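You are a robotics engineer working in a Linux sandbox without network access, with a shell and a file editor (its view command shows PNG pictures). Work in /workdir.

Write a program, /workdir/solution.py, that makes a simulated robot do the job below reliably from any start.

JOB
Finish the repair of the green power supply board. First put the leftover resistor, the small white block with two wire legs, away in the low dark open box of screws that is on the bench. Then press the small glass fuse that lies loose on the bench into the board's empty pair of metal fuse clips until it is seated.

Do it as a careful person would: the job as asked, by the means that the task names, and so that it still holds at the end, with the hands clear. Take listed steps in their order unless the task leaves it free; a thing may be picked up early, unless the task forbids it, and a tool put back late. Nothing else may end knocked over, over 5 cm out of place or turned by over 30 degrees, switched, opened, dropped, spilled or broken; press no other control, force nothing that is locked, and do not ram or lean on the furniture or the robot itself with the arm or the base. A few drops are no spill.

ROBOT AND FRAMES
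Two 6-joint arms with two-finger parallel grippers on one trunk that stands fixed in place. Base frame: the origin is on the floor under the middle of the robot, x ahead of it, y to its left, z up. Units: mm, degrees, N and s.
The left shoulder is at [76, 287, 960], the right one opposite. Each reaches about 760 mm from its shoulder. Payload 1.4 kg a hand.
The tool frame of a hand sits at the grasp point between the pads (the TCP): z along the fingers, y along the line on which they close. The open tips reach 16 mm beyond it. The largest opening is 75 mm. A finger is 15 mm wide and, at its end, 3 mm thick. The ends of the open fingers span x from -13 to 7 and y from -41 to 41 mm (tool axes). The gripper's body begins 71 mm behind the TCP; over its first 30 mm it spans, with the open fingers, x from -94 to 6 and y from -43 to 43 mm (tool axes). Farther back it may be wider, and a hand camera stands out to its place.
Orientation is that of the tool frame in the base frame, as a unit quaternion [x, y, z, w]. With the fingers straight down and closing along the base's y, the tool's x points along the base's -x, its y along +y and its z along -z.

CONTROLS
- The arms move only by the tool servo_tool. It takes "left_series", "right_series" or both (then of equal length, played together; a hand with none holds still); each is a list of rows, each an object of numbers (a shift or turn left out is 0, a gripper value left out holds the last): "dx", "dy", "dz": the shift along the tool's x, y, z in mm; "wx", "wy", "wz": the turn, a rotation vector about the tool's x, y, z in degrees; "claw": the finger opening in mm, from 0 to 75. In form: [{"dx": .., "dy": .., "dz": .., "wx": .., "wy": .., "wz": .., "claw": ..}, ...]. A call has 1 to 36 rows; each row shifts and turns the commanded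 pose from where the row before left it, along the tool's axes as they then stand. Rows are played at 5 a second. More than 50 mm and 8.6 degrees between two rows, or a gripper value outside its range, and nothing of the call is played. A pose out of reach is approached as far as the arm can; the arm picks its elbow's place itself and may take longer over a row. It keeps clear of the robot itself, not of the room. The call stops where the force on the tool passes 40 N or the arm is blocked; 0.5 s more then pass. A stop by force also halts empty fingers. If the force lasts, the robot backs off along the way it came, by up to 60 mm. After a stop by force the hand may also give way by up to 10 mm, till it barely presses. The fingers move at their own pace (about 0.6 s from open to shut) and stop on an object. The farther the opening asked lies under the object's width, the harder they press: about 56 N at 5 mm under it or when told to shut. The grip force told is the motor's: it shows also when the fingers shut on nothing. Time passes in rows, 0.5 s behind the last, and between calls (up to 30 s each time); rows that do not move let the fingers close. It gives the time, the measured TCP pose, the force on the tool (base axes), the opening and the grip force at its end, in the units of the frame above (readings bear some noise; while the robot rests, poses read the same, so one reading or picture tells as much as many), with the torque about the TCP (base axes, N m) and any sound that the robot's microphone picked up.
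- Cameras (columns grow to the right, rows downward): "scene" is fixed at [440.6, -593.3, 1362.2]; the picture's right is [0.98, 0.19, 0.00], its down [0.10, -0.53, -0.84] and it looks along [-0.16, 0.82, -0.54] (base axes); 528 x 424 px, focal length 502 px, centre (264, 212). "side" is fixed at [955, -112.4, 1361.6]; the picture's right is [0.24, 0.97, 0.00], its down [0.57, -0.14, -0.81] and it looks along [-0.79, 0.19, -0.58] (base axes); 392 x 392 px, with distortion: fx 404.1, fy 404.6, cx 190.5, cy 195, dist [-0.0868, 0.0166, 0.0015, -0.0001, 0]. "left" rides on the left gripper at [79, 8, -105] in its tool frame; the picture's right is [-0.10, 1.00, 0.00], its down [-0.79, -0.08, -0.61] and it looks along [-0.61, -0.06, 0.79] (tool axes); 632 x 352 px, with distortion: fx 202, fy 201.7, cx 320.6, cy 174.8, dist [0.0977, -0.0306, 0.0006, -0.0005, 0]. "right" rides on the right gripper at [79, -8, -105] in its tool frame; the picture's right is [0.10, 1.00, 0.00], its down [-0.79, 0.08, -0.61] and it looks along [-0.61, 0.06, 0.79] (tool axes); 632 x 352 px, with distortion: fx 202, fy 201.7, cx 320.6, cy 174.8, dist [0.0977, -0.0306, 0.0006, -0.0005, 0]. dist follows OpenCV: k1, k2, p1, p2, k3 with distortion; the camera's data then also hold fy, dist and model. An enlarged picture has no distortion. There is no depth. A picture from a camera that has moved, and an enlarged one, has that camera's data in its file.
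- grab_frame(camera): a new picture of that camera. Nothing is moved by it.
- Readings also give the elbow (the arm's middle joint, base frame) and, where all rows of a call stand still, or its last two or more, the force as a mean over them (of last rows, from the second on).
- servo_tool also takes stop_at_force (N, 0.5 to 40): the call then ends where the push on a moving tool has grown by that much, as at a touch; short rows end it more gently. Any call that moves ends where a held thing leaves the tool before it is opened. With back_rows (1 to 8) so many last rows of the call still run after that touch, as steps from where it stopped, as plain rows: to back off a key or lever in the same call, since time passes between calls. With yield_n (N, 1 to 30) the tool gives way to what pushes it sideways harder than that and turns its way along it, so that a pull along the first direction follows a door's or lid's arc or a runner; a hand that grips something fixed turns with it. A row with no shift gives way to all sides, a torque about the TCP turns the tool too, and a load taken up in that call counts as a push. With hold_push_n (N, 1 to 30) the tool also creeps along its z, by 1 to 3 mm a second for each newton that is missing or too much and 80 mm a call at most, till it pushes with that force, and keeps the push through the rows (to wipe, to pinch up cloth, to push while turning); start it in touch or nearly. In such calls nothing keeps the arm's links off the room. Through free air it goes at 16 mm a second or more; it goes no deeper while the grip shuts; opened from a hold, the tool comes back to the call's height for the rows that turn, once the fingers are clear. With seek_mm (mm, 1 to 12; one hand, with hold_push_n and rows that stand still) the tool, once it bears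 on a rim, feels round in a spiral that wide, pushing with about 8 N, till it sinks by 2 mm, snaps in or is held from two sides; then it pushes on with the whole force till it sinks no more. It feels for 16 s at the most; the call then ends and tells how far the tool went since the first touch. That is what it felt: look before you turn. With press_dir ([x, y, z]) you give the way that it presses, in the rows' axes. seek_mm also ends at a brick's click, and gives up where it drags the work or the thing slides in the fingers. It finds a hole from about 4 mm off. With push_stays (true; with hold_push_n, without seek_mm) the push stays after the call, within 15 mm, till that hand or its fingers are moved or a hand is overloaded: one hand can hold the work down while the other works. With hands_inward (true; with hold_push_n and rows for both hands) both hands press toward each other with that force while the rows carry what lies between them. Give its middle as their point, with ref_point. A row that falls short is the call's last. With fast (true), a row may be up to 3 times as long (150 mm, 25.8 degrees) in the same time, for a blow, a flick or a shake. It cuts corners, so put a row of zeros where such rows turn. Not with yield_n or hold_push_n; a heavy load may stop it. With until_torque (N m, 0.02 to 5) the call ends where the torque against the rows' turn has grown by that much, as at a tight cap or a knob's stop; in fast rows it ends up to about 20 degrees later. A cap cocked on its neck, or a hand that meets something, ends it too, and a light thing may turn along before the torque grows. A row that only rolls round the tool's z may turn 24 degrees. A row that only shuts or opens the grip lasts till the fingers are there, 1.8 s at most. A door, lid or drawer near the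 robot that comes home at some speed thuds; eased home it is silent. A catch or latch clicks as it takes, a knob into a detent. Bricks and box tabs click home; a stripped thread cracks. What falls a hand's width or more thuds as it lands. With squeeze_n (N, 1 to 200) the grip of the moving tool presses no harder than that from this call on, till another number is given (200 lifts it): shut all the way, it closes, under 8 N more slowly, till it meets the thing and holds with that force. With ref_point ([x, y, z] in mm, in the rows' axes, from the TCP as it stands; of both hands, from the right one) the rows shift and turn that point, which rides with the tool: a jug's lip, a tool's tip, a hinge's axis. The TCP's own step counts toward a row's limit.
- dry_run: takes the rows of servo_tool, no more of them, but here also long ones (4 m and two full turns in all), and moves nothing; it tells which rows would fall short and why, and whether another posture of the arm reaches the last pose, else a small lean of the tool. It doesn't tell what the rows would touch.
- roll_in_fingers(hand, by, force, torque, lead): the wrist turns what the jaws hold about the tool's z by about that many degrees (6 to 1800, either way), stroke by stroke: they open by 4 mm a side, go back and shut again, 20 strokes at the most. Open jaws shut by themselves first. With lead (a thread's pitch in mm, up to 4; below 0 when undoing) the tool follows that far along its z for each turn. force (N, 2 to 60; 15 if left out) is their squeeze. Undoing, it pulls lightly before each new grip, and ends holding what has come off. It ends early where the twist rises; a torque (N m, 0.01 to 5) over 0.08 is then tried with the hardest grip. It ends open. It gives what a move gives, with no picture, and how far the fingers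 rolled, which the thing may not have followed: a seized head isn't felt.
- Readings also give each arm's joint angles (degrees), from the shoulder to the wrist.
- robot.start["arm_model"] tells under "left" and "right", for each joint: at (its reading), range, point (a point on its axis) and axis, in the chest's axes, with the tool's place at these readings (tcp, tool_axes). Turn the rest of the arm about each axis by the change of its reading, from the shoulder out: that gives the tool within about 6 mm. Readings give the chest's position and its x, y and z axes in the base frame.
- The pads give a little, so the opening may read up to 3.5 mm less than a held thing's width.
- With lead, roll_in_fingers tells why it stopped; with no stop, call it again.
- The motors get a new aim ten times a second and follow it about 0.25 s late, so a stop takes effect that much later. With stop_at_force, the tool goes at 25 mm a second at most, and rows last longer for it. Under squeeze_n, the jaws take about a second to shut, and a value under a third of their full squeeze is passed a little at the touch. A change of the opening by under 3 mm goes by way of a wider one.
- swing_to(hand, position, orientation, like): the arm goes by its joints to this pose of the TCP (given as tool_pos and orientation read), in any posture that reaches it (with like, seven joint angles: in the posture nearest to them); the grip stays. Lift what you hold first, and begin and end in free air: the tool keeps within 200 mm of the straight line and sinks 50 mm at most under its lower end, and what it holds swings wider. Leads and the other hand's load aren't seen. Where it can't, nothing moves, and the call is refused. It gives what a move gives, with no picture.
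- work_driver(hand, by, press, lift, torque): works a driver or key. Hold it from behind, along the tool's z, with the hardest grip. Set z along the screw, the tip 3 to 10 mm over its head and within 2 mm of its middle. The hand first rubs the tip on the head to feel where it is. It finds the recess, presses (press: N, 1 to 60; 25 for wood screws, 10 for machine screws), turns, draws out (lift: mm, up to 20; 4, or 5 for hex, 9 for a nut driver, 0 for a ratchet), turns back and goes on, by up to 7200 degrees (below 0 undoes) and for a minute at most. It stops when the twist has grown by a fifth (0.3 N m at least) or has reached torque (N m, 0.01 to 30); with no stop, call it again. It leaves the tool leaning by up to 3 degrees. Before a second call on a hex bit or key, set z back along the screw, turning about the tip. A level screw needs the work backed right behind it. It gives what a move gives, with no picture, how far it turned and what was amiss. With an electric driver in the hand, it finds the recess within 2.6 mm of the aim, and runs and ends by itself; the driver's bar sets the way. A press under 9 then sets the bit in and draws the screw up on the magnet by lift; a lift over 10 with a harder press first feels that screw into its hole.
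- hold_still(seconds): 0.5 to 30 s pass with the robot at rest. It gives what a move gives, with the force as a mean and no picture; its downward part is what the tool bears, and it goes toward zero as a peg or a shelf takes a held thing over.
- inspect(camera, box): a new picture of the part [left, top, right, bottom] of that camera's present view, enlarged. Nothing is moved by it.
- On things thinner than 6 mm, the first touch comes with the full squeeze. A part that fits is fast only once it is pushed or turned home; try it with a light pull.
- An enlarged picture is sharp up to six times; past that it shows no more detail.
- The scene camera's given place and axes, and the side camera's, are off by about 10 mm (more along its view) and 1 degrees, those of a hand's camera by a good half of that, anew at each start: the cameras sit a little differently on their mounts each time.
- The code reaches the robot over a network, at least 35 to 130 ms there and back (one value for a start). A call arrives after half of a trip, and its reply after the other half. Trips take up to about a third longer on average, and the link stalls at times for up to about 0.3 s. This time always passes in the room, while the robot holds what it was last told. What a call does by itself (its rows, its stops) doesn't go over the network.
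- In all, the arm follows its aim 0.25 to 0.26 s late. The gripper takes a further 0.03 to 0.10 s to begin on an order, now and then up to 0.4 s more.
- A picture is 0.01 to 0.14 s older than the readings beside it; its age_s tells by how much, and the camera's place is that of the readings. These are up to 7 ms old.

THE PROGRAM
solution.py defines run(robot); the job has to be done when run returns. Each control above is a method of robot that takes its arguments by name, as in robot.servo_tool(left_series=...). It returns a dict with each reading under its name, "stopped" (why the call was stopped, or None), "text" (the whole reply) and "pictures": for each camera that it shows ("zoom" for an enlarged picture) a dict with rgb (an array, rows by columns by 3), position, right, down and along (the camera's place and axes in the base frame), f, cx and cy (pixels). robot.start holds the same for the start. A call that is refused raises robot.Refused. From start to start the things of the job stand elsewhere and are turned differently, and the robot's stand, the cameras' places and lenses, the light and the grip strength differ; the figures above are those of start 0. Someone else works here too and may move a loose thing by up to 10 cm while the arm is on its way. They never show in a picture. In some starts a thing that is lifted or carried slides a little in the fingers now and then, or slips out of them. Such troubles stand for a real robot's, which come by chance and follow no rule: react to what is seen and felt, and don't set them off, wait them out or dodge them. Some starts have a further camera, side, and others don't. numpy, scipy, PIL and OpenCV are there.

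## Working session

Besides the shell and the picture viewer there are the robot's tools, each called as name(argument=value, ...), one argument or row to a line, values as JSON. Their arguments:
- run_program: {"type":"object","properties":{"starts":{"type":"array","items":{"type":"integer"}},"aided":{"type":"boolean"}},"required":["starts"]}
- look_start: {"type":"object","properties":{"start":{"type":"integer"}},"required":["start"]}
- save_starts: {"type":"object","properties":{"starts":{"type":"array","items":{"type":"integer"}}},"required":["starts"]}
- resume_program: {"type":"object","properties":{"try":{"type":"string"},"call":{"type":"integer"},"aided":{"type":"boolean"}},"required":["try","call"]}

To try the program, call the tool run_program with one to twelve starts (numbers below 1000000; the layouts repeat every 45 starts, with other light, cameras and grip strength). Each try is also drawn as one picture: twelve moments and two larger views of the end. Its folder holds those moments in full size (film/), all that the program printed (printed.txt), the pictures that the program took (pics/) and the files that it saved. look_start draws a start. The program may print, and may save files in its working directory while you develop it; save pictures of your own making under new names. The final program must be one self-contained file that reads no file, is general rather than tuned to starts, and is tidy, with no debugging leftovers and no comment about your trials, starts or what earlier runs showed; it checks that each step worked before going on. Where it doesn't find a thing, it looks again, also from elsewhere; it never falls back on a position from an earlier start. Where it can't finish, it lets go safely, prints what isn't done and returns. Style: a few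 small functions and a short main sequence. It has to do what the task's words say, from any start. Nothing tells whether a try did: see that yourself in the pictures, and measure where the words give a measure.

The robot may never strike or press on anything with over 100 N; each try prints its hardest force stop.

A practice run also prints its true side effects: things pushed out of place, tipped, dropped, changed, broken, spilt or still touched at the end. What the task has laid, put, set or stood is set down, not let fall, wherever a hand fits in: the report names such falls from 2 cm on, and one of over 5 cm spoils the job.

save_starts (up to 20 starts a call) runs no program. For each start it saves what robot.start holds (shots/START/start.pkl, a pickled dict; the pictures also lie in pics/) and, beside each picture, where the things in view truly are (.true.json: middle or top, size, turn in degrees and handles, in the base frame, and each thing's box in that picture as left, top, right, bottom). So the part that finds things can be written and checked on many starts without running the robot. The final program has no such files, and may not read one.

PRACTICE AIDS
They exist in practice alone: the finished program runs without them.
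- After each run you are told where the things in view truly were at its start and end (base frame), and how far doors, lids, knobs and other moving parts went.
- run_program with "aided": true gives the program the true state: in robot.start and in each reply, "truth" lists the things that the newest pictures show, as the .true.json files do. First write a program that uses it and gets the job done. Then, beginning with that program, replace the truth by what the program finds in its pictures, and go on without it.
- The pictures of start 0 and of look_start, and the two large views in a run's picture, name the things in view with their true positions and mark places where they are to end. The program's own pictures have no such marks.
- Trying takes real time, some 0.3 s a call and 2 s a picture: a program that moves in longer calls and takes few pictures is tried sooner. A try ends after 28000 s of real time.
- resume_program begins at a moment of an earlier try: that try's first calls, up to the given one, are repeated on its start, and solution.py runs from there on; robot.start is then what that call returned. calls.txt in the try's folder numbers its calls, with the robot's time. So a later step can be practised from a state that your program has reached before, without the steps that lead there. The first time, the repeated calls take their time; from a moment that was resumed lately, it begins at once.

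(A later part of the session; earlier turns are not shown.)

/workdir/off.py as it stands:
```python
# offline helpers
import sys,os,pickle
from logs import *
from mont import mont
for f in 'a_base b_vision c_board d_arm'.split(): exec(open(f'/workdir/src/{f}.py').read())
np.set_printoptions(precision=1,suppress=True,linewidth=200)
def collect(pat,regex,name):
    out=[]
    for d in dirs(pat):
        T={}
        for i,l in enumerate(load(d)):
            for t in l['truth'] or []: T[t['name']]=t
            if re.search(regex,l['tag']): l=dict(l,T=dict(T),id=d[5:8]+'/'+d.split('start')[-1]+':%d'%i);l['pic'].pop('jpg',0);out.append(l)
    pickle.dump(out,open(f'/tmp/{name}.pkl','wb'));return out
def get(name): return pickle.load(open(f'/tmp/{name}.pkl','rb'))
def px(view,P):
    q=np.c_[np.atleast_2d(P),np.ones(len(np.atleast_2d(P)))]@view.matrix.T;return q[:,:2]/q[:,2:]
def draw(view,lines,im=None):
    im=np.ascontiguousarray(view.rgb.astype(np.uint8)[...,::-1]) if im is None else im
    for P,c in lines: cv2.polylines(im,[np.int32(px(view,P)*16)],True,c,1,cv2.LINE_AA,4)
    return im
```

```bash
cd /workdir && cat build.sh && wc -l src/*.py && cat src/a_base.py src/b_vision.py
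```

```text
#!/bin/bash
# build.sh part... : solution.py = core + parts
cd /workdir; cat src/a_base.py src/b_vision.py src/c_board.py src/d_arm.py src/e_things.py src/f_job.py > solution.py
for p in "$@"; do cat src/$p.py >> solution.py; done
python -c "import solution" ; rm -f trace.txt
   57 src/a_base.py
  171 src/b_vision.py
   73 src/c_board.py
  160 src/d_arm.py
  104 src/e_things.py
  156 src/f_job.py
   12 src/find_old.py
   66 src/hooks.py
   17 src/resume.py
   16 src/x1.py
  103 src/x2.py
   25 src/x3.py
  121 src/x4.py
   12 src/x5.py
   17 src/x6.py
   21 src/x7.py
 1131 total
"""Put the leftover resistor into the box of screws, then seat the fuse in the board's clips.

Lengths are in mm, angles in degrees, poses are 4 x 4 matrices in the base frame. The arms'
readings are only roughly true, so each target is measured again from the hand that works on it.
"""
import re

import cv2
import numpy as np
from numpy.linalg import inv, norm
from scipy.optimize import least_squares
from scipy.spatial import cKDTree
from scipy.spatial.transform import Rotation

BENCH = 780.0                       # height of the bench top
UP = np.array([0.0, 0.0, 1.0])
DOWN = np.diag([-1.0, 1.0, -1.0])   # fingers straight down, camera toward the robot
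TIP = np.array([7.0, 0.0, 16.0])    # between the pads' corners next to the camera (tool axes)
LEAN = 23.0                         # the fingers lean so that only these corners go down between the clips
RANDOM = np.random.default_rng(0)


class Trouble(Exception):
    """A step did not work out."""


def turn(x=0.0, y=0.0, z=0.0):
    return Rotation.from_rotvec([x, y, z], degrees=True).as_matrix()


def angles(rotation):
    return Rotation.from_matrix(rotation).as_rotvec(degrees=True)


def frame(rotation=np.eye(3), place=(0, 0, 0)):
    pose = np.eye(4)
    pose[:3, :3], pose[:3, 3] = rotation, place
    return pose


def at(pose, points=(0, 0, 0)):
    return np.asarray(points, float) @ pose[:3, :3].T + pose[:3, 3]


def heading(pose):
    return np.degrees(np.arctan2(pose[1, 0], pose[0, 0]))


def nearest(yaw, to):
    """Of the two headings along an axis, the one nearer to another."""
    return to + (yaw - to + 90) % 180 - 90


def unit(vectors):
    return vectors / norm(vectors, axis=-1, keepdims=True)


# ---------------------------------------------------------------- seeing

class Shape:
    """Point pairs on a thing: (a, b, weight for "a is brighter than b", weight for "a differs from b").

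    A shape is placed where one shade of the picture agrees with it best. A cylinder shows its +z side from all round.
    """

    def __init__(self, pairs, shade='red', cylinder=False):
        a, b, brighter, differs = (np.array(column, np.float32) for column in zip(*pairs))
        total = np.abs(brighter).sum() + differs.clip(0).sum()
        self.points, self.brighter, self.differs = np.r_[a, b], brighter / total, differs / total
        self.shade, self.cylinder = shade, cylinder


def calm_ring(length, width, height):
    ring = [(length * np.cos(a), width * np.sin(a), height) for a in np.radians(range(0, 360, 10))]
    return [(a, b, 0, -1.5) for a, b in zip(ring, ring[1:] + ring[:1])]


def fuse_shape():
    pairs = []
    for d in (.35, .7):
        pairs += [((x * end, (2.6 + d) * side, 0), (x * end, (2.6 - d) * side, 0), .7, .2)
                  for x in (5.6, 6.9, 8.1, 9.4) for end in (-1, 1) for side in (-1, 1)]
        for a in np.radians([-58, -42, -20, 20, 42, 58]):
            y, z = 2.6 * np.sin(a), 2.6 * np.cos(a)
            pairs += [((x + e, y, z), (x - e, y, z), .7, .3) for x, e in ((5, -d), (-5, d), (-10, -d))]
            pairs += [((10 + d, y, -z), (10 - d, y, -z), .7, .2), ((10 + d, y, z), (10 - d, y, z), 0, .4)]
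    return pairs + calm_ring(15, 7.5, 0)


def glass_shape():
    """The fuse over any ground: milky glass between two yellow caps."""
    pairs = []
    for end in (-1, 1):
        for a in np.radians([-45, -28, -12, 12, 28, 45]):
            y, z = 2.6 * np.sin(a), 2.6 * np.cos(a)
            pairs += [((end * (5 - d), y, z), (end * (5 + e), y, z), 1, 0) for d, e in ((.3, .3), (.9, .9), (3, 3.5))]
        pairs += [((x, end * 2, 0), (x, end * 3.3, 0), 1, 0) for x in range(-4, 5, 2)]
    return pairs


def resistor_shape():
    pairs = []
    for side in (-1, 1):
        for x in np.linspace(-9, 9, 10):
            pairs += [((x, 3.6 * side, 4.5), (x, 1.0 * side, 4.5), 1, 0),
                      ((x, 3.9 * side, 4.5), (x, 5.6 * side, 4.5), .3, .5)]
        pairs += [((10.2 * side, y, 4.5), (11.8 * side, y, 4.5), .3, .5) for y in (-3.8, -2.6, 2.6, 3.8)]
        pairs += [((x * side, 0, 0), (x * side, y, 0), 0, .7) for x in range(16, 27, 2) for y in (-1.5, 1.5)]
    pairs += [((x, 3.8, 4.5), (x, -3.8, 4.5), 0, -2) for x in range(-9, 10, 2)]
    pairs += [((x * end, 2.5, 0), (x * end, -2.5, 0), 0, -2) for x in range(18, 31, 3) for end in (-1, 1)]
    return pairs + calm_ring(33, 16, -4.5)


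def box_shape():
    """The thin pale rim round the dark opening, and the dark walls on the bench."""
    rim = [(x, 28 * side, 0, side) for x in np.linspace(-42, 42, 9) for side in (-1, 1)]
    rim += [(51.5 * side, y, side, 0) for y in np.linspace(-22, 22, 13) for side in (-1, 1)]
    steps = (0, 0, -4, 0, 1), (0, 0, 0, -6, 1), (6, -52, -2, -50, .6), (30, -52, -8, 0, .3)
    return [((x + a * u, y + a * v, za), (x + b * u, y + b * v, zb), weight, 0)
            for x, y, u, v in rim for a, za, b, zb, weight in steps]


def finger_shape(opening):
    """The outline of both dark fingertips against the bench, about TIP."""
    outline = [((0, y, z), UP) for y, z in ((.3, -.85), (.7, -.8), (1.9, 0), (2.3, 0))]
    outline += [((x, 0, -.9), (0, -1, 0)) for x in (-.5, -2, -4, -6, -8, -10)]
    outline += [((0, 2.9 - .172 * z, z), (0, 1, 0)) for z in (-2, -4, -7, -10, -13, -17)]
    return [((point + np.multiply(out, gap) + (0, opening / 2, 0)) * (1, side, 1),
             (point - np.multiply(out, min(gap, 1)) + (0, opening / 2, 0)) * (1, side, 1), 1, 0)
            for point, out in outline for side in (-1, 1) for gap in (.25, 2.5)]


FUSE, GLASS = Shape(fuse_shape(), 'blue', True), Shape(glass_shape(), 'cool', True)
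RESISTOR, BOX = Shape(resistor_shape()), Shape(box_shape(), 'thick')


class View:
    """An enlarged picture from a hand camera."""

    def __init__(self, picture, camera):
        self.rgb = picture['rgb'].astype(np.float32)
        red, green, blue = (np.log(blur(channel, .8) + 8) for channel in cv2.split(self.rgb))
        black = green < cv2.morphologyEx(green, cv2.MORPH_CLOSE, np.ones((31, 31))) - .85
        thick = np.log(blur(cv2.dilate(self.rgb[..., 0], np.ones((5, 5))), .8) + 8)
        self.shades = dict(red=red, thick=thick, cool=2 * blue - 1.5 * red,
                           blue=np.where(cv2.dilate(np.uint8(black), np.ones((7, 7))), np.nan, blue))
        self.lens = np.array([[picture['f'], 0, picture['cx'] - .5], [0, picture['f'], picture['cy'] - .5], [0, 0, 1]])
        self.camera, self.eye = camera, at(camera)
        self.matrix = self.lens @ inv(camera)[:3]

    def flat(self, plane, size, scale):
        """The picture laid onto a plane around its origin, and the map from its pixels to ours."""
        grid = [[1 / scale, 0, -size[0] / 2], [0, 1 / scale, -size[1] / 2], [0, 0, 1]]
        warp = (self.matrix @ plane)[:, [0, 1, 3]] @ grid
        return cv2.warpPerspective(self.rgb, warp, (int(size[0] * scale), int(size[1] * scale)),
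                                   flags=cv2.INTER_LINEAR | cv2.WARP_INVERSE_MAP), warp

    def onto(self, plane, pose):
        """A seen pose, moved along its line of sight onto a known plane and laid flat; in the plane's axes."""
        eye, seen = at(inv(plane), self.eye), inv(plane) @ pose
        return frame(turn(z=heading(seen)), eye + (at(seen) - eye) * eye[2] / (eye[2] - seen[2, 3]))

    def agreement(self, model, rotations, places):
        if model.cylinder:
            axis, toward = rotations[..., 0], self.eye - places
            axis = axis * np.sign((axis * toward).sum(1, keepdims=True))
            across = unit(np.cross(toward, axis))
            rotations = np.stack([axis, across, np.cross(axis, across)], -1)
        seen = (self.matrix[:, :3] @ rotations).astype(np.float32) @ model.points.T
        seen += ((places - self.eye) @ self.matrix[:, :3].T)[..., None]
        shade = cv2.remap(self.shades[model.shade], seen[:, 0] / seen[:, 2], seen[:, 1] / seen[:, 2],
                          cv2.INTER_LINEAR, borderValue=np.nan)
        step = np.nan_to_num(np.subtract(*np.hsplit(shade, 2)))
        step /= np.abs(step) + .12
        return step @ model.brighter + step ** 2 @ model.differs

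    def fit(self, model, guess, across, depth, turns):
        """The best pose of a shape within these spreads about a guess, and how well it agrees."""
        ray = unit(at(guess) - self.eye)
        side = unit(np.cross(ray, self.camera[:3, 1]))
        spread = np.r_[across, across, depth, turns]

        def poses(trials):
            turned = Rotation.from_euler('xyz', trials[:, 3:] * spread[3:], degrees=True).as_matrix()
            return guess[:3, :3] @ turned, at(guess) + trials[:, :3] * spread[:3] @ [side, np.cross(ray, side), ray]

        trials = RANDOM.uniform(-1, 1, (6000, 6))
        for shrink in np.geomspace(.3, .01, 12):
            marks = self.agreement(model, *poses(trials)) - .01 * (trials[:, 2:5] ** 2).sum(1)
            best = trials[np.argsort(-marks)[:25]]
            first, second, third = best[RANDOM.integers(25, size=(3, 500))]
            trials = np.r_[best, first + .5 * (second - third) + RANDOM.normal(0, shrink, (500, 6))].clip(-1.2, 1.2)
        rotations, places = poses(best[:1])
        return frame(rotations[0], places[0]), marks.max()


def spots(view, height, measure, count):
    """The places at this height over the work area where a measure of the picture peaks."""
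    plane, size = frame(place=(450, 0, height)), (400, 1000)
    image, _ = view.flat(plane, size, 1)
    inside = cv2.erode(np.uint8(image.sum(2) > 0), np.ones((5, 5)))
    white = np.percentile(image[inside > 0], 90, axis=0)
    marks = measure(*(image / white).transpose(2, 0, 1), inside) * inside
    y, x = np.nonzero((marks == cv2.dilate(marks, np.ones((21, 21)))) & (marks > 0))
    return [at(plane, (x[i] - size[0] / 2, y[i] - size[1] / 2, 0)) for i in np.argsort(-marks[y, x])[:count]]


def blur(image, sigma):
    return cv2.GaussianBlur(np.float32(image), (0, 0), sigma)


def lone_speck(red, green, blue, inside):
    """Fine detail on the pale bench, away from anything big that is dark or coloured."""
    dark = green < np.maximum(.38, .55 * cv2.morphologyEx(green, cv2.MORPH_CLOSE, np.ones((9, 9))))
    _, labels, sizes, _ = cv2.connectedComponentsWithStats(np.uint8(dark | (red > 1.3 * green) | (green > 1.15 * red)))
    clutter = np.uint8((sizes[:, 2:4].max(1) > 36)[labels] & (labels > 0))
    free = 1 - cv2.dilate(cv2.morphologyEx(clutter, cv2.MORPH_CLOSE, np.ones((11, 11))), np.ones((5, 5)))
    shade = np.log(blue + .04)
    busy = np.abs(blur(shade, .7) - blur(shade, 2)) * free
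    return free * (blur(busy, 5) - 1.5 * blur(busy, 14)) * blur(free, 20) ** 4


def dark_patch(red, green, blue, inside):
    """A grey-black area about as big as the box, with no green near it."""
    dark = (green < .55) & (red < 1.25 * green) & (green < 1.12 * red) & (inside > 0)
    return blur(dark, 22) - .7 * blur(dark, 60) - 3 * blur(green > 1.2 * red + .01, 30) - .1
```

```bash
cd /workdir && cat src/c_board.py src/d_arm.py
```

```text
# The pale solder dots of the circuit board. Origin: between the clips on the board's face; x along the fuse.
DOTS = np.array([
    (-69.01, 37.78), (-67.37, 8.94), (-65.59, 41.50), (-64.01, 7.64), (-61.47, 6.22), (-58.21, 41.44),
    (-53.56, 41.05), (-51.36, 3.81), (-45.99, 34.40), (-45.70, 32.06), (-44.92, -5.70), (-44.60, 67.30),
    (-43.28, 99.27), (-42.27, 81.76), (-38.54, 18.47), (-38.24, 99.28), (-37.96, 83.41), (-37.93, 30.43),
    (-24.98, 103.16), (-23.62, 107.62), (-18.95, -5.12), (-18.50, 18.49), (-11.18, 88.06), (-8.39, 13.06),
    (-4.01, 98.60), (-3.14, -3.57), (6.34, 19.24), (13.49, 85.17), (14.38, 79.29), (23.40, 28.85),
    (25.37, 42.99), (25.84, 6.38), (27.44, 11.98), (27.89, 37.60), (28.56, 92.16), (28.74, 68.09),
    (29.80, 107.14), (30.49, -2.76), (31.22, 97.99), (32.56, 65.22), (33.10, 72.69), (33.37, 14.04),
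    (40.08, 23.12)])
BOARD_MIDDLE = frame(place=(-14, 52, 0))
BOARD_HEIGHT = BENCH + 35


def mapped(warp, points):
    return cv2.perspectiveTransform(np.array(points, float).reshape(1, -1, 2), warp)[0]


def round_dots(view, plane, size):
    """The pixels of small pale discs on a plane."""
    image, warp = view.flat(plane, size, 5)
    shade = blur(np.log(image[..., 0] + 8), .8)
    disc = np.float32(5.25 - np.hypot(*np.mgrid[-8:9, -8:9])).clip(0, 1)
    like = np.pad(cv2.matchTemplate(shade, disc, cv2.TM_CCOEFF_NORMED), 8)
    y, x = np.nonzero((like == cv2.dilate(like, np.ones((7, 7)))) & (like > .7) & (blur(shade, 2) - blur(shade, 6) > .06))
    peaks = [p + (before - after) / (2 * (before + after) - 4 * like[y, x] - 1e-9) for p, before, after in (
        (x, like[y, x - 1], like[y, x + 1]), (y, like[y - 1, x], like[y + 1, x]))]
    return mapped(warp, np.transpose(peaks)[np.argsort(-like[y, x])[:90]]) if len(x) else np.zeros((0, 2))


def match_dots(seen, most_turn, most_shift):
    """Which of DOTS are which of the seen points, by the similarity that explains most of them."""
    known, found = DOTS @ [1, 1j], seen @ [1, 1j]
    i, j = np.nonzero(np.triu(abs(abs(known[:, None] - known) - 27) < 17))
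    k, m = np.nonzero(abs(abs(found[:, None] - found) - 29) < 20)
    factors = (found[m] - found[k]) / (known[j] - known[i])[:, None]
    u, v = np.nonzero((abs(abs(factors) - 1) < .08) & (abs(np.angle(factors, deg=True)) <= most_turn))
    shifts = found[k[v]] - factors[u, v] * known[i[u]]
    placed = (factors[u, v, None] * known + shifts[:, None])[abs(shifts) < most_shift]
    if not len(placed):
        return [], []
    gaps, partners = cKDTree(seen).query(np.dstack([placed.real, placed.imag]), distance_upper_bound=1.5)
    best = (1 - (gaps / 1.5) ** 2).clip(0).sum(1).argmax()
    return np.nonzero(gaps[best] < 1.5)[0], partners[best][gaps[best] < 1.5]


def fit_board(view, guess, most_turn=10, most_shift=25):
    """The pose of the clips from the board's dots, and how many dots agree with it."""
    board, size = guess, (175, 155) if most_turn < 90 else (240, 240)
    for _ in range(2):
        pixels = round_dots(view, board @ BOARD_MIDDLE, size)
        if len(pixels) < 6:
            return guess, 0
        i, j = match_dots(mapped(inv((view.matrix @ board)[:, [0, 1, 3]]), pixels), most_turn, most_shift)
        for gate in (1.5, 1, .6, .35):
            if len(i) < 6:
                return guess, 0
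            _, spin, shift = cv2.solvePnP(np.c_[DOTS[i], np.zeros(len(i))], pixels[j], view.lens, None,
                                          flags=cv2.SOLVEPNP_SQPNP)
            spin, shift = cv2.solvePnPRefineLM(np.c_[DOTS[i], np.zeros(len(i))], pixels[j], view.lens, None, spin, shift)
            board = view.camera @ frame(cv2.Rodrigues(spin)[0], shift.ravel())
            seen = mapped(inv((view.matrix @ board)[:, [0, 1, 3]]), pixels)
            i, j = np.nonzero(norm(DOTS[:, None] - seen, axis=2) < gate)
        if board[2, 2] < .97:
            return guess, 0
        most_turn, most_shift, size = 3, 3, (175, 155)
    return board, len(i)


def green_patch(red, green, blue, inside):
    return blur(green > 1.2 * red + .01, 30) - .05


# ---------------------------------------------------------------- moving

def told_camera(picture):
    axes = Rotation.from_matrix(np.transpose([picture[key] for key in ('right', 'down', 'along')]))
    return frame(axes.as_matrix(), picture['position'])


def tilts(pose, yaw):
    """Roll, pitch and twist of a hand against one that points straight down at this heading."""
    return Rotation.from_matrix(turn(z=-yaw) @ pose[:3, :3] @ DOWN).as_euler('XYZ', degrees=True)


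class Arm:
    """One arm with its camera. It moves by its readings (told) and sees by those less their known tilt (pose)."""
    JOINTS = [0, 1, 3, 4, 5, 6]
    LEAST_ELBOW = 33    # a straighter arm cannot be steered

    def __init__(self, robot, side):
        self.robot, self.side, self.out = robot, side, 1 if side == 'left' else -1
        self.held, self.snapped, self.tilt = None, False, np.zeros(3)
        self.model = {key: np.array(value, float) for key, value in robot.start['arm_model'][side].items()}
        self.chest = np.array(robot.start['chest position'])
        self.picture = robot.start['pictures'][side]
        self.read(robot.start)
        self.told_mount = self.mount = inv(self.told) @ told_camera(self.picture)

    def read(self, reply):
        self.told = frame(Rotation.from_quat(reply[self.side + '_orientation']).as_matrix(),
                          reply[self.side + '_tool_pos'])
        self.joints = np.array(reply[self.side + '_joint angles'])[self.JOINTS]
        self.opening = reply[self.side + '_opening']
        for sound in re.findall(r'\b(snap|pop)\b', reply['text']):
            self.snapped = sound == 'snap'
        return reply

    def swivel(self, place):
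        return np.degrees(np.arctan2(*(place - self.model['point'][0])[1::-1]))

    def true(self, told):
        return frame(turn(*turn(z=self.swivel(at(told))) @ self.tilt) @ told[:3, :3], at(told))

    @property
    def pose(self):
        return self.true(self.told)

    @property
    def tip(self):
        return at(self.pose, TIP)

    def level_by(self, seen):
        """Learn the tilt of the readings from the seen pose of something level; gives that pose anew."""
        in_hand = inv(self.pose) @ seen
        self.tilt += np.degrees(np.cross(seen[:3, 2], UP)) @ turn(z=self.swivel(at(self.told)))
        return self.pose @ in_hand

    def look(self, point, zoom):
        """An enlarged picture about a point."""
        picture = self.picture
        lens = np.array([[picture['f'], 0, picture['cx']], [0, picture['f'], picture['cy']], [0, 0, 1]])
        ray = at(inv(self.pose @ self.mount), point)
        ray[2] = max(ray[2], .6 * norm(ray[:2]))
        middle = cv2.projectPoints(ray[None], np.zeros(3), np.zeros(3), lens, np.array(picture['dist']))[0].ravel()
        size = np.array(picture['rgb'].shape[1::-1])
        half = size / zoom / 2
        middle = middle.clip(half, size - half)
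        reply = self.robot.inspect(camera=self.side, box=np.r_[middle - half, middle + half].tolist())
        self.told = told_camera(reply['pictures']['zoom']) @ inv(self.told_mount)
        return View(reply['pictures']['zoom'], self.pose @ self.mount)

    def forward(self, joints):
        """What the tool's pose reads at these joint angles."""
        model = self.model
        rotation, place = model['tool_axes'].T, model['tcp']
        for i, angle in reversed(list(zip(self.JOINTS, joints))):
            swing = cv2.Rodrigues(unit(model['axis'][i]) * np.radians(angle - model['at'][i]))[0]
            rotation, place = swing @ rotation, swing @ (place - model['point'][i]) + model['point'][i]
        return frame(rotation, place + self.chest)

    def solve(self, place, yaw, lean, roll=0, point=TIP):
        """Joints that put a point of the hand at a place, as near as they can to a heading, lean and roll."""
        def misfit(joints):
            pose = self.true(self.forward(joints))
            return np.r_[at(pose, point) - place, (tilts(pose, yaw) - (roll, -lean, 0)) * (.3, .2, 1)]

        low, high = (self.model['range'][self.JOINTS] + (5, -5)).T
        low[2], swivel = self.LEAST_ELBOW, self.swivel(place)
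        wrist = np.clip((swivel - yaw + 180) % 360 - 180, -100, 100)
        result = least_squares(misfit, [-self.out * swivel, 50, 60, 55, 90, -self.out * wrist], bounds=(low, high), max_nfev=60)
        return result.x, norm(result.fun)

    def easiest(self, place, yaw, lean):
        """The heading along an axis that the arm can best take there, and the lean and roll that it then has."""
        postures = [(*self.solve(place, either, lean), either) for either in (yaw, yaw + 180)]
        joints, _, yaw = min(postures, key=lambda posture: posture[1] + abs(posture[0][5]) / 30)
        roll, pitch, _ = tilts(self.true(self.forward(joints)), yaw)
        return yaw, -pitch, roll

    def play(self, poses, claw=None, **options):
        rows = []
        for before, after in zip([self.told] + poses, poses):
            step = inv(before) @ after
            rows.append(dict(zip(('dx', 'dy', 'dz', 'wx', 'wy', 'wz'), np.r_[at(step), angles(step[:3, :3])].tolist())))
            if claw is not None:
                rows[-1]['claw'] = float(claw)
        for first in range(0, len(rows), 36):
            reply = self.read(self.robot.servo_tool(**{self.side + '_series': rows[first:first + 36]}, **options))
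            if self.held is not None and self.opening < 2.5:
                self.held = None
                raise Trouble('the part slipped out of the fingers')
            if reply['stopped']:
                raise Trouble(reply['stopped'])

    def shift(self, offset):
        parts = np.linspace(0, 1, int(norm(offset) / 25) + 2)[1:]
        self.play([frame(place=np.multiply(offset, part)) @ self.told for part in parts])

    def go(self, place, yaw, lean, roll=0, point=TIP, claw=None):
        """Go to a posture joint by joint, never lower than its lower end."""
        joints, _ = self.solve(np.array(place, float), yaw, lean, roll, point)
        lowest = min(self.forward(joints)[2, 3], self.told[2, 3])
        for count in range(1, 80):
            poses = [self.forward(step) for step in np.linspace(self.joints, joints, count + 1)[1:]]
            for pose in poses:
                pose[2, 3] = max(pose[2, 3], lowest)
            steps = [inv(before) @ after for before, after in zip([self.told] + poses, poses)]
            if all(norm(at(step)) < 35 and norm(angles(step[:3, :3])) < 8 for step in steps):
                break
        self.play(poses, claw)

    def grip(self, claw, **options):
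        self.play([self.told] * 4, claw, **options)

    def press(self, force, seconds):
        self.play([self.told] * int(5 * seconds), hold_push_n=force, press_dir=(-self.told[2, :3]).tolist())

    def lift(self, height):
        for _ in range(8):
            if self.tip[2] < height - 4:
                self.shift(UP * max(height - self.tip[2], 8))

    def rise(self):
        """Straight up out of whatever is round the fingers, then over everything, leaning if need be."""
        self.lift(BENCH + 75)
        if self.tip[2] < BENCH + 105:
            yaw = heading(self.pose @ frame(DOWN))
            self.go(np.r_[self.tip[:2], BENCH + 120], yaw, -tilts(self.pose, yaw)[1])

    def lower(self, error, gap, until=lambda: False):
        """Step down to a gap over a target, or onto what is in the way, steering by error(); gives what is left of it.

        The joints' play allows no step back up."""
        heights = []
        while True:
            miss = error()
            heights.append(self.tip[2])
            if -miss[2] < gap or until() or len(heights) > 6 and heights[-6] - heights[-1] < 3:
                return miss
            self.shift(np.r_[.6 * miss[:2], -np.clip((-miss[2] - gap) / 4, 3, 12)])
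```

```bash
cd /workdir && cat src/e_things.py src/f_job.py src/hooks.py src/resume.py
```

```text
# ---------------------------------------------------------------- the things

class Thing:
    """Something on the bench, with the pose at which the hand's camera saw it last."""
    VIEWPOINTS = [(0, 0), (70, 70), (70, -70), (0, 140), (0, -140), (-70, 0)]

    def __init__(self, arm):
        self.arm, self.pose, self.name = arm, None, type(self).__name__.lower()
        self.viewpoints = list(np.add(self.AREA, self.VIEWPOINTS))

    def search(self):
        """Look from one place after another; the next search begins at the next one."""
        for _ in self.viewpoints:
            x, y = self.viewpoints[0]
            self.viewpoints = self.viewpoints[1:] + self.viewpoints[:1]
            self.arm.go((x, y, BENCH + 190), 0, 0)
            self.pose = self.find(self.arm.look((x + 30, y, BENCH), 2))
            if self.pose is not None:
                return
        raise Trouble(f'the {self.name} is not to be seen')

    def keep(self, pose, sure):
        if not sure:
            raise Trouble(f'the {self.name} is not where it was')
        self.pose = pose

    def approach(self, heights, lean, point=TIP, claw=None):
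        """Come down over the thing, lined up with it and looking again at each height; gives the heading."""
        yaw = self.arm.easiest(at(self.pose), heading(self.pose), lean)[0]
        for height in heights:
            self.arm.go(at(self.pose) + height * UP, yaw, lean, point=point, claw=claw)
            self.track(25 if height > 50 else 10)
            yaw = nearest(heading(self.pose), yaw)
        return yaw


class Box(Thing):
    AREA = (400, 220)

    def find(self, wide):
        fits = []
        for spot in spots(wide, BENCH + 30, dark_patch, 2):
            view = self.arm.look(spot, 2.5)
            fits += [view.fit(BOX, frame(turn(z=yaw), spot + 22 * UP), 25, 20, (5, 5, 25)) for yaw in range(0, 180, 30)]
        return best_of(fits, .56)

    def track(self, reach=6):
        guess = frame(turn(z=heading(self.pose)), at(self.pose))
        pose, mark = self.arm.look(at(guess), 1.5).fit(BOX, guess, reach, 12, (5, 5, 8))
        self.keep(pose, mark > .4)


class Board(Thing):
    AREA = (380, -60)

    def find(self, wide):
        for spot in spots(wide, BOARD_HEIGHT, green_patch, 2):
            pose, count = fit_board(self.arm.look(spot, 3.5), frame(place=spot) @ inv(BOARD_MIDDLE), 180, 150)
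            if count >= 12:
                return self.arm.level_by(pose)

    def track(self, reach=10):
        pose, count = fit_board(self.arm.look(at(self.pose, (0, 22, 0)), 2.2), self.pose, 10, reach + 15)
        self.keep(pose, count >= 7)

    def way_to_clips(self, point):
        """From a point of the hand to the middle of the clips, measured anew."""
        self.track()
        return -turn(z=heading(self.pose)) @ at(inv(self.pose) @ self.arm.pose, point)


class Part(Thing):
    floor = BENCH

    def find(self, wide):
        fits = []
        for spot in spots(wide, BENCH + self.RADIUS, lone_speck, 6):
            fits.append(self.arm.look(spot, 6).fit(self.FAR, frame(place=spot), 9, 25, (0, 5, 90)))
            if fits[-1][1] > .42:
                break
        return best_of(fits, .3)

    def track(self, reach=5):
        """Close to the fingers and in their shadow, a weak match leaves the pose as it is."""
        view = self.arm.look(at(self.pose), 4 if reach > 10 or self.RADIUS > 4 else 6)
        pose, mark = view.fit(self.FAR if reach > 10 else self.NEAR, self.pose, reach, 15, (0, 6, max(reach / 2, 4)))
        if mark > .28 or self.arm.tip[2] > self.floor + 25:
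            level = frame(place=(self.floor + self.RADIUS) * UP)
            self.keep(level @ view.onto(level, pose), mark > .2)


class Resistor(Part):
    AREA, FAR, NEAR, RADIUS, WIDTH, OPENING = (330, 140), RESISTOR, RESISTOR, 4.5, 10, 21


class Fuse(Part):
    AREA, FAR, NEAR, RADIUS, WIDTH, OPENING = (370, -170), FUSE, GLASS, 2.6, 5.2, 14


def best_of(fits, least):
    pose, mark = max(fits, key=lambda found: found[1], default=(None, 0))
    return pose if mark > least else None


# ---------------------------------------------------------------- the job

def calibrate(arm):
    """Find where the camera sits on the hand, from the fingertips seen against bare bench."""
    for y in (430, 330, 500):
        arm.go((410, arm.out * y, BENCH + 105), 0, 0, claw=55)
        view, model = arm.look(arm.tip, 5), Shape(finger_shape(arm.opening))
        tips, _ = view.fit(model, arm.pose @ frame(place=TIP), 16, 22, (0, 0, 2))
        tips, mark = view.fit(model, tips, 1, 2, (0, 0, 1))
        if mark > .72:
            arm.mount = frame(place=TIP) @ inv(tips) @ view.camera
            return
    raise Trouble('the fingertips are not to be seen')


def pick_up(arm, part, lean, ahead):
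    """Set the fingers' corners on the bench, so far behind the part's middle, and close them."""
    def error(reach=5):
        part.track(reach)
        return at(part.pose) - turn(z=yaw) @ (ahead, 0, part.RADIUS) - arm.tip

    yaw = part.approach((110, 55), lean, claw=part.OPENING)
    for gap, slack in ((8, .4), (3, .4), (3, .6), (3, .9)):
        arm.lower(error, gap)
        arm.press(3, 2)
        part.floor = arm.tip[2]
        along, across, _ = error(8) @ turn(z=yaw)
        if abs(along) < slack * part.WIDTH / 2 and abs(across) < part.WIDTH / 2:
            break
        arm.lift(part.floor + 22)
    else:
        raise Trouble(f'the fingers do not get round the {part.name}')
    held = inv(arm.pose) @ part.pose
    axis = held[:3, 0] * np.sign(held[0, 0])
    for squeeze in (4, 20):
        arm.grip(0, squeeze_n=squeeze)
    if abs(arm.opening - part.WIDTH + 1.1) > 1:
        arm.grip(part.OPENING)
        raise Trouble(f'the fingers did not get the {part.name}')
    arm.held = frame(turn(y=-np.degrees(np.arctan2(axis[2], axis[0]))) @ DOWN, at(held) * (1, 0, 1))
    arm.lift(part.floor + 25)


def lay_in_box(arm, box):
    def error():
        box.track()
        return at(box.pose) - at(arm.pose @ arm.held)

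    arm.rise()
    box.approach((85, 40), 15, at(arm.held))
    arm.lower(error, 0)
    arm.press(3, 4.4)
    if arm.tip[2] > box.pose[2, 3] - 12:
        raise Trouble('the resistor does not go down into the box')
    arm.held = None
    arm.grip(18)
    arm.lift(box.pose[2, 3] + 30)


def put_away_resistor(arm, box, resistor):
    box.search()
    if arm.held is None:
        resistor.search()
        pick_up(arm, resistor, 15, 4)
    lay_in_box(arm, box)


def measure_held(arm):
    view, guess = arm.look(at(arm.pose @ arm.held), 6), arm.pose @ arm.held
    seen, mark = view.fit(GLASS, guess, 4, 0, (0, 6, 2))
    if mark > .45:
        arm.held = arm.held @ frame(place=at(view.onto(guess, seen)) * (1, 0, 0))


def lay_in_clips(arm, board):
    """Let the fuse go only once it is down between the clips' walls; gives the hand's heading."""
    def error():
        return board.way_to_clips(at(arm.held))

    arm.rise()
    yaw = board.approach((85, 50), LEAN, at(arm.held))
    for _ in range(6):
        arm.lower(error, 24)
        measure_held(arm)
        along, across, down = arm.lower(error, 8) @ turn(z=yaw)
        if abs(along) < 1.7 and abs(across) < 1.7 and -down < 9:
            arm.held = None
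            arm.grip(15)
            arm.lift(arm.tip[2] + 28)
            return yaw
        arm.lift(arm.tip[2] + 28)
    raise Trouble('the fuse does not go down between the clips')


def press_home(arm, board, yaw, ahead):
    """Press on the glass with the corners of the shut fingers till the clips snap."""
    def error():
        return board.way_to_clips(TIP) - turn(z=yaw) @ (ahead, 0, 0)

    arm.look(at(board.pose), 6)
    arm.grip(0)
    for _ in range(3):
        arm.lower(error, 4.5, until=lambda: arm.snapped)
        arm.lift(arm.tip[2] + 30)
        board.track()
        arm.look(at(board.pose), 6)
        if arm.snapped:
            return
    raise Trouble('the fuse did not snap in')


def seat_fuse(arm, board, fuse):
    board.search()
    lean = arm.easiest(at(board.pose), heading(board.pose), LEAN)[1]
    ahead = 58 / lean    # a hand that leans more needs more room behind the fingers
    if arm.held is None:
        fuse.search()
        pick_up(arm, fuse, min(lean, 27), ahead)
    press_home(arm, board, lay_in_clips(arm, board), ahead)


def park(arm):
    arm.rise()
    arm.go((250, 400 * arm.out, 1000), 0, 0)


def persist(step, arm, *things):
    """Try a step till it has worked, going up and clear after each failure."""
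    for tries_left in reversed(range(5)):
        try:
            return step(arm, *things)
        except Trouble as trouble:
            print(f'{step.__name__}: {trouble}')
            if not tries_left or 'snap' in str(trouble):
                raise
            arm.rise()


def run(robot):
    left, right = Arm(robot, 'left'), Arm(robot, 'right')
    try:
        for arm in (left, right):
            if arm.pose[2, 3] < 950:
                arm.shift((-60, 0, 70))
        park(right)
        calibrate(left)
        persist(put_away_resistor, left, Box(left), Resistor(left))
        park(left)
        calibrate(right)
        persist(seat_fuse, right, Board(right), Fuse(right))
        park(right)
        print('Done.')
    except Trouble as trouble:
        print('Not done:', trouble)




import pickle, sys, time, traceback
np.set_printoptions(precision=1, suppress=True, linewidth=200)
LOG=[];TRUTH={};ARM=[None]
_out=open('trace.txt','w')
def say(*a):
    print(*a,file=_out,flush=True)
def where(k=2):
    f=sys._getframe(k);n=[]
    while f and f.f_code.co_name not in('run','persist','_run'):
        if f.f_code.co_name not in ('error','<listcomp>','play','look','move','way_to_clips','<lambda>'): n.append(f.f_code.co_name)
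        f=f.f_back
    return '.'.join(n[::-1][-3:])
_read=Arm.read
def read(self,reply):
    self.reply=reply;self.F=np.array(reply[self.side+'_ft_force'])
    for t in reply.get('truth') or []: TRUTH[t['name']]=t
    return _read(self,reply)
Arm.read=read
class Spy:
    def __init__(s,r): s.r=r
    def __getattr__(s,n): return getattr(s.r,n)
    def inspect(s,**k): s.last=s.r.inspect(**k);return s.last
_look=Arm.look
def look(self,point,zoom):
    if not isinstance(self.robot,Spy): self.robot=Spy(self.robot)
    v=_look(self,point,zoom);r=self.robot.last;ARM[0]=self
    for t in r.get('truth') or []: TRUTH[t['name']]=t
    if 'heard' in r['text']: say('INSPECT HEARD',r['text'][-200:])
    pic=dict(r['pictures']['zoom']);pic['jpg']=cv2.imencode('.png',pic.pop('rgb'))[1]
    LOG.append(dict(tag=where()+'_'+self.side[0],cam=self.side,pic=pic,pose=self.pose,camera=v.camera,w=self.opening,truth=[t for t in r.get('truth') or [] if any(k in t['name'] for k in('fuse','resistor','screws','supply'))],zoom=zoom,point=point,clock=self.reply['clock'],held=self.held,tilt=self.tilt.copy(),fits=[]))
    say('  look',len(LOG)-1,LOG[-1]['tag'],np.array(point),zoom,[(t['name'][-5:],t['centre'],t['yaw'],t['tilt']) for t in LOG[-1]['truth']])
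    return v
Arm.look=look
_play=Arm.play
def play(self,poses,claw=None,**o):
    p0=at(self.told)
    try: _play(self,poses,claw,**o)
    finally:
        r=self.reply;o.pop('press_dir',0)
        extra=[l for l in r['text'].split('\n') if not l.startswith(('left_','right_','chest','clock','truth')) and 'joints allow' not in l and l.strip()]
        say('t%.1f'%r['clock'],self.side[0],where(),'d',at(poses[-1])-p0,'got',at(self.told)-p0,'tip',self.tip,'F',self.F,'w',self.opening,o or '',('STOP '+r['stopped']) if r['stopped'] else '',' '.join(extra)[:300])
Arm.play=play
_fit=View.fit
def fit(self,model,guess,*a):
    p,m=_fit(self,model,guess,*a);name=[k for k,v in globals().items() if v is model] or ['FINGER']
    LOG[-1]['fits'].append((name[0],guess,a,p,m))
    say('   #%d'%(len(LOG)-1),name[0],'%.2f'%m,at(p),'yaw %.1f'%heading(p),'moved',at(p)-at(guess),'tool',at(inv(ARM[0].pose)@p))
    return p,m
View.fit=fit
_fb=fit_board
def fit_board(view,guess,*a):
    p,n=_fb(view,guess,*a);A=ARM[0];rel=inv(p)@A.pose
    LOG[-1]['fits'].append(('BOARD',guess,a,p,n))
    say('   #%d'%(len(LOG)-1),'BOARD',n,at(p),'yaw %.1f'%heading(p),'tip',at(rel,TIP),'tilts',tilts(rel,nearest(0,heading(rel@frame(DOWN)))  if abs(heading(rel@frame(DOWN)))<90 else 180),*(('fuse',at(rel@A.held),(rel@A.held)[1:3,0]*57.3) if A.held is not None else ()))
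    return p,n
_print=print
def print(*a,**k):
    _print(*a,**k)
    if 'file' not in k: _print('!!',*a,file=_out,flush=True)
_run=run
def run(robot):
    try: _run(robot)
    except Exception: print(traceback.format_exc()[-600:])
    finally: pickle.dump(LOG,open('log.pkl','wb'))

def resumed(robot, side, rundir, index):
    """dev: an Arm and the board pose as they were at a look of an earlier try"""
    n=int(rundir.split('start')[-1]);st=pickle.load(open(f'/workdir/shots/{n}/start.pkl','rb'))
    class R:
        start=st
        def __getattr__(s,k): return getattr(robot,k)
    A=Arm(R(),side);L=pickle.load(open(f'/workdir/runs/{rundir}/log.pkl','rb'));l=L[index]
    A.mount=inv(l['pose'])@l['camera'];A.held=l['held'];A.tilt=l.get('tilt',np.zeros(3)).copy();A.read(robot.servo_tool(**{side+'_series':[{}]}))
    B=Board(A);B.pose=[f[3] for k in L[:index+1] for f in k['fits'] if f[0]=='BOARD' and f[4]>9][-1]
    return A,B
def tf():
    t=TRUTH.get('glass fuse');return t and (t['centre'],t['yaw'],t['tilt'])
def where_fuse(A,B,reach=8):
    B.track();v=A.look(at(B.pose),6);b=B.pose
    p,m=v.fit(GLASS,b@frame(place=(0,0,4.6)),reach,0,(0,8,8));e=at(inv(b),v.eye);q=at(inv(b)@p);q=e+(q-e)*(4.6-e[2])/(q[2]-e[2])
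    say('FUSE at',q,'%.2f'%m,tf(),'snapped',A.snapped);return q
```

```bash
cd /workdir; cat ff.sh; cat cmp.py | head -50; cat fz.py; cat sh.py; cat ed.py; ls; ls runs | tail -30
```

```text
#!/bin/bash
# ff.sh RUN from to : compact fuse-phase trace
python cmp.py runs/$1 | awk '/ BOARD| B[0-9]+ tip/{f=1} f' | sed -E 's/F\[[^ ]* [^ ]* +([^]]*)\]/F\1/; s/ yaw [-0-9.]* moved \[[^]]*\]//; s/ w[0-9.]+ / /; s/(GLASS|FUSE) ([0-9.]*) \[[^]]*\]/\1 \2/' | sed -n "${2:-1},${3:-999}p" | cut -c1-${4:-165}
import sys,re
# compact trace: join each move with the following BOARD line
o=[]
for l in open(sys.argv[1]+'/trace.txt'):
    l=re.sub(r'\s+',' ',l).replace('[ ','[').strip()
    if l.startswith('look'): continue
    m=re.match(r'(t[\d.]+) (\w) (\S*) ?d (\[.*?\]) got (\[.*?\]) tip \[.*? (\S+) ?\] F (\[.*?\]) w (\S+)(.*)',l)
    if m: o.append('%s %s d%s g%s z%s F%s w%s%s'%(m[1],m[3].split('.')[-2 if m[3].endswith('shift') and '.' in m[3] else -1],m[4],m[5],m[6],m[7],m[8],m[9].replace("'hold_push_n'",'push')));continue
    m=re.match(r'(#\d+) BOARD (\d+) .*?tip (.*)',l)
    if m: l=' %s B%s tip%s'%(m[1],m[2],m[3].replace('tilts ',''))
    if l.startswith((' #','#')) and o and len(o[-1])<130: o[-1]+=' |'+l
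    else: o.append(l)
print('\n'.join(o))
import pickle,sys,glob
from logs import dirs
for d in dirs(sys.argv[1]):
    try: L=pickle.load(open(d+'/log.pkl','rb'))
    except Exception as e: continue
    last=None;o='== '+d[5:]
    for i,l in enumerate(L):
        t=[t for t in l['truth'] if 'fuse' in t['name']]
        if t and l['cam']=='right':
            t=t[0];k=t['tilt']
            if last is None or abs(k-last)>3: o+=' | #%d %s z%d t%d'%(i,l['tag'].split('.')[-2 if '.' in l['tag'] and 'track' in l['tag'] else -1][:10],t['centre'][2],t['tilt']);last=k
    print(o)
# sh.py run:idx run:idx ... [cols] [scale]: pictures with fitted axes
exec(open('off.py').read())
A=sys.argv[1:];sc=float(A.pop());cols=int(A.pop());ims=[];C={}
for a in A:
    r,I=a.split(':');d='runs/%s_start%s'%tuple(r.split('/'));L=C.setdefault(d,None) or load(d);C[d]=L
    for i in map(int,I.split(',')):
        l=L[i];v=View(l['pic'],l['camera']);ln=[]
        for f in l['fits'][-1:]:
            h={'BOX':(51.5,28),'RESISTOR':(27,4.5),'BOARD':(9.5,3)}.get(f[0],(10,2.6))
            ln.append((at(f[3],[(a*h[0],b*h[1],0) for a,b in((1,1),(1,-1),(-1,-1),(-1,1))]),(0,0,255)))
        im=draw(v,ln);cv2.putText(im,'%s:%d %s'%(r,i,' '.join('%.2f'%f[4] for f in l['fits'][-1:])),(5,25),0,.8,(0,255,255),2);ims.append(cv2.resize(im,None,fx=sc,fy=sc,interpolation=cv2.INTER_AREA))
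while len(ims)%cols: ims.append(ims[0]*0)
cv2.imwrite('v/a.png',np.vstack([np.hstack(ims[k:k+cols]) for k in range(0,len(ims),cols)]))
def sub(f,*pairs):
    f='/workdir/src/'+f;s=open(f).read()
    for a,b in zip(pairs[::2],pairs[1::2]):
        assert s.count(a)==1,(f,a,s.count(a)); s=s.replace(a,b)
    open(f,'w').write(s)
ba.pkl
ba.py
ba2.py
build.sh
cal.py
canon.pkl
canon.py
clr.py
clr2.py
cmp.py
crop.py
dots.npy
dyn.py
dyn2.py
dyn3.py
ed.py
ff.sh
fv.py
fz.py
kin.py
land.py
land2.py
lib0.py
logs.py
mont.py
off.py
old1
ortho.py
pics
pk.py
poly.py
reach.py
reach2.py
runs
sh.py
shots
show.py
show2.py
solution.py
src
start0
t2.py
t3.py
t4.py
t5.py
t6.py
t7.py
t8.py
t9.py
table.py
tb.py
tb2.py
tb3.py
tg.py
tg2.py
tg3.py
tg4.py
tg5.py
tr.sh
tv.py
tv2.py
tv3.py
tv4.py
v
vis0.py
wire.py
021_start5
021_start6
021_start7
021_start8
021_start9
022_start2
023_start2
024_start2
025_start2
026_start2
027_start1
027_start10
027_start11
027_start12
027_start25
027_start34
027_start6
027_start7
028_start10
029_start10
030_start7
031_start11
032_start1
032_start11
032_start12
032_start25
032_start34
032_start4
032_start6
032_start7
```

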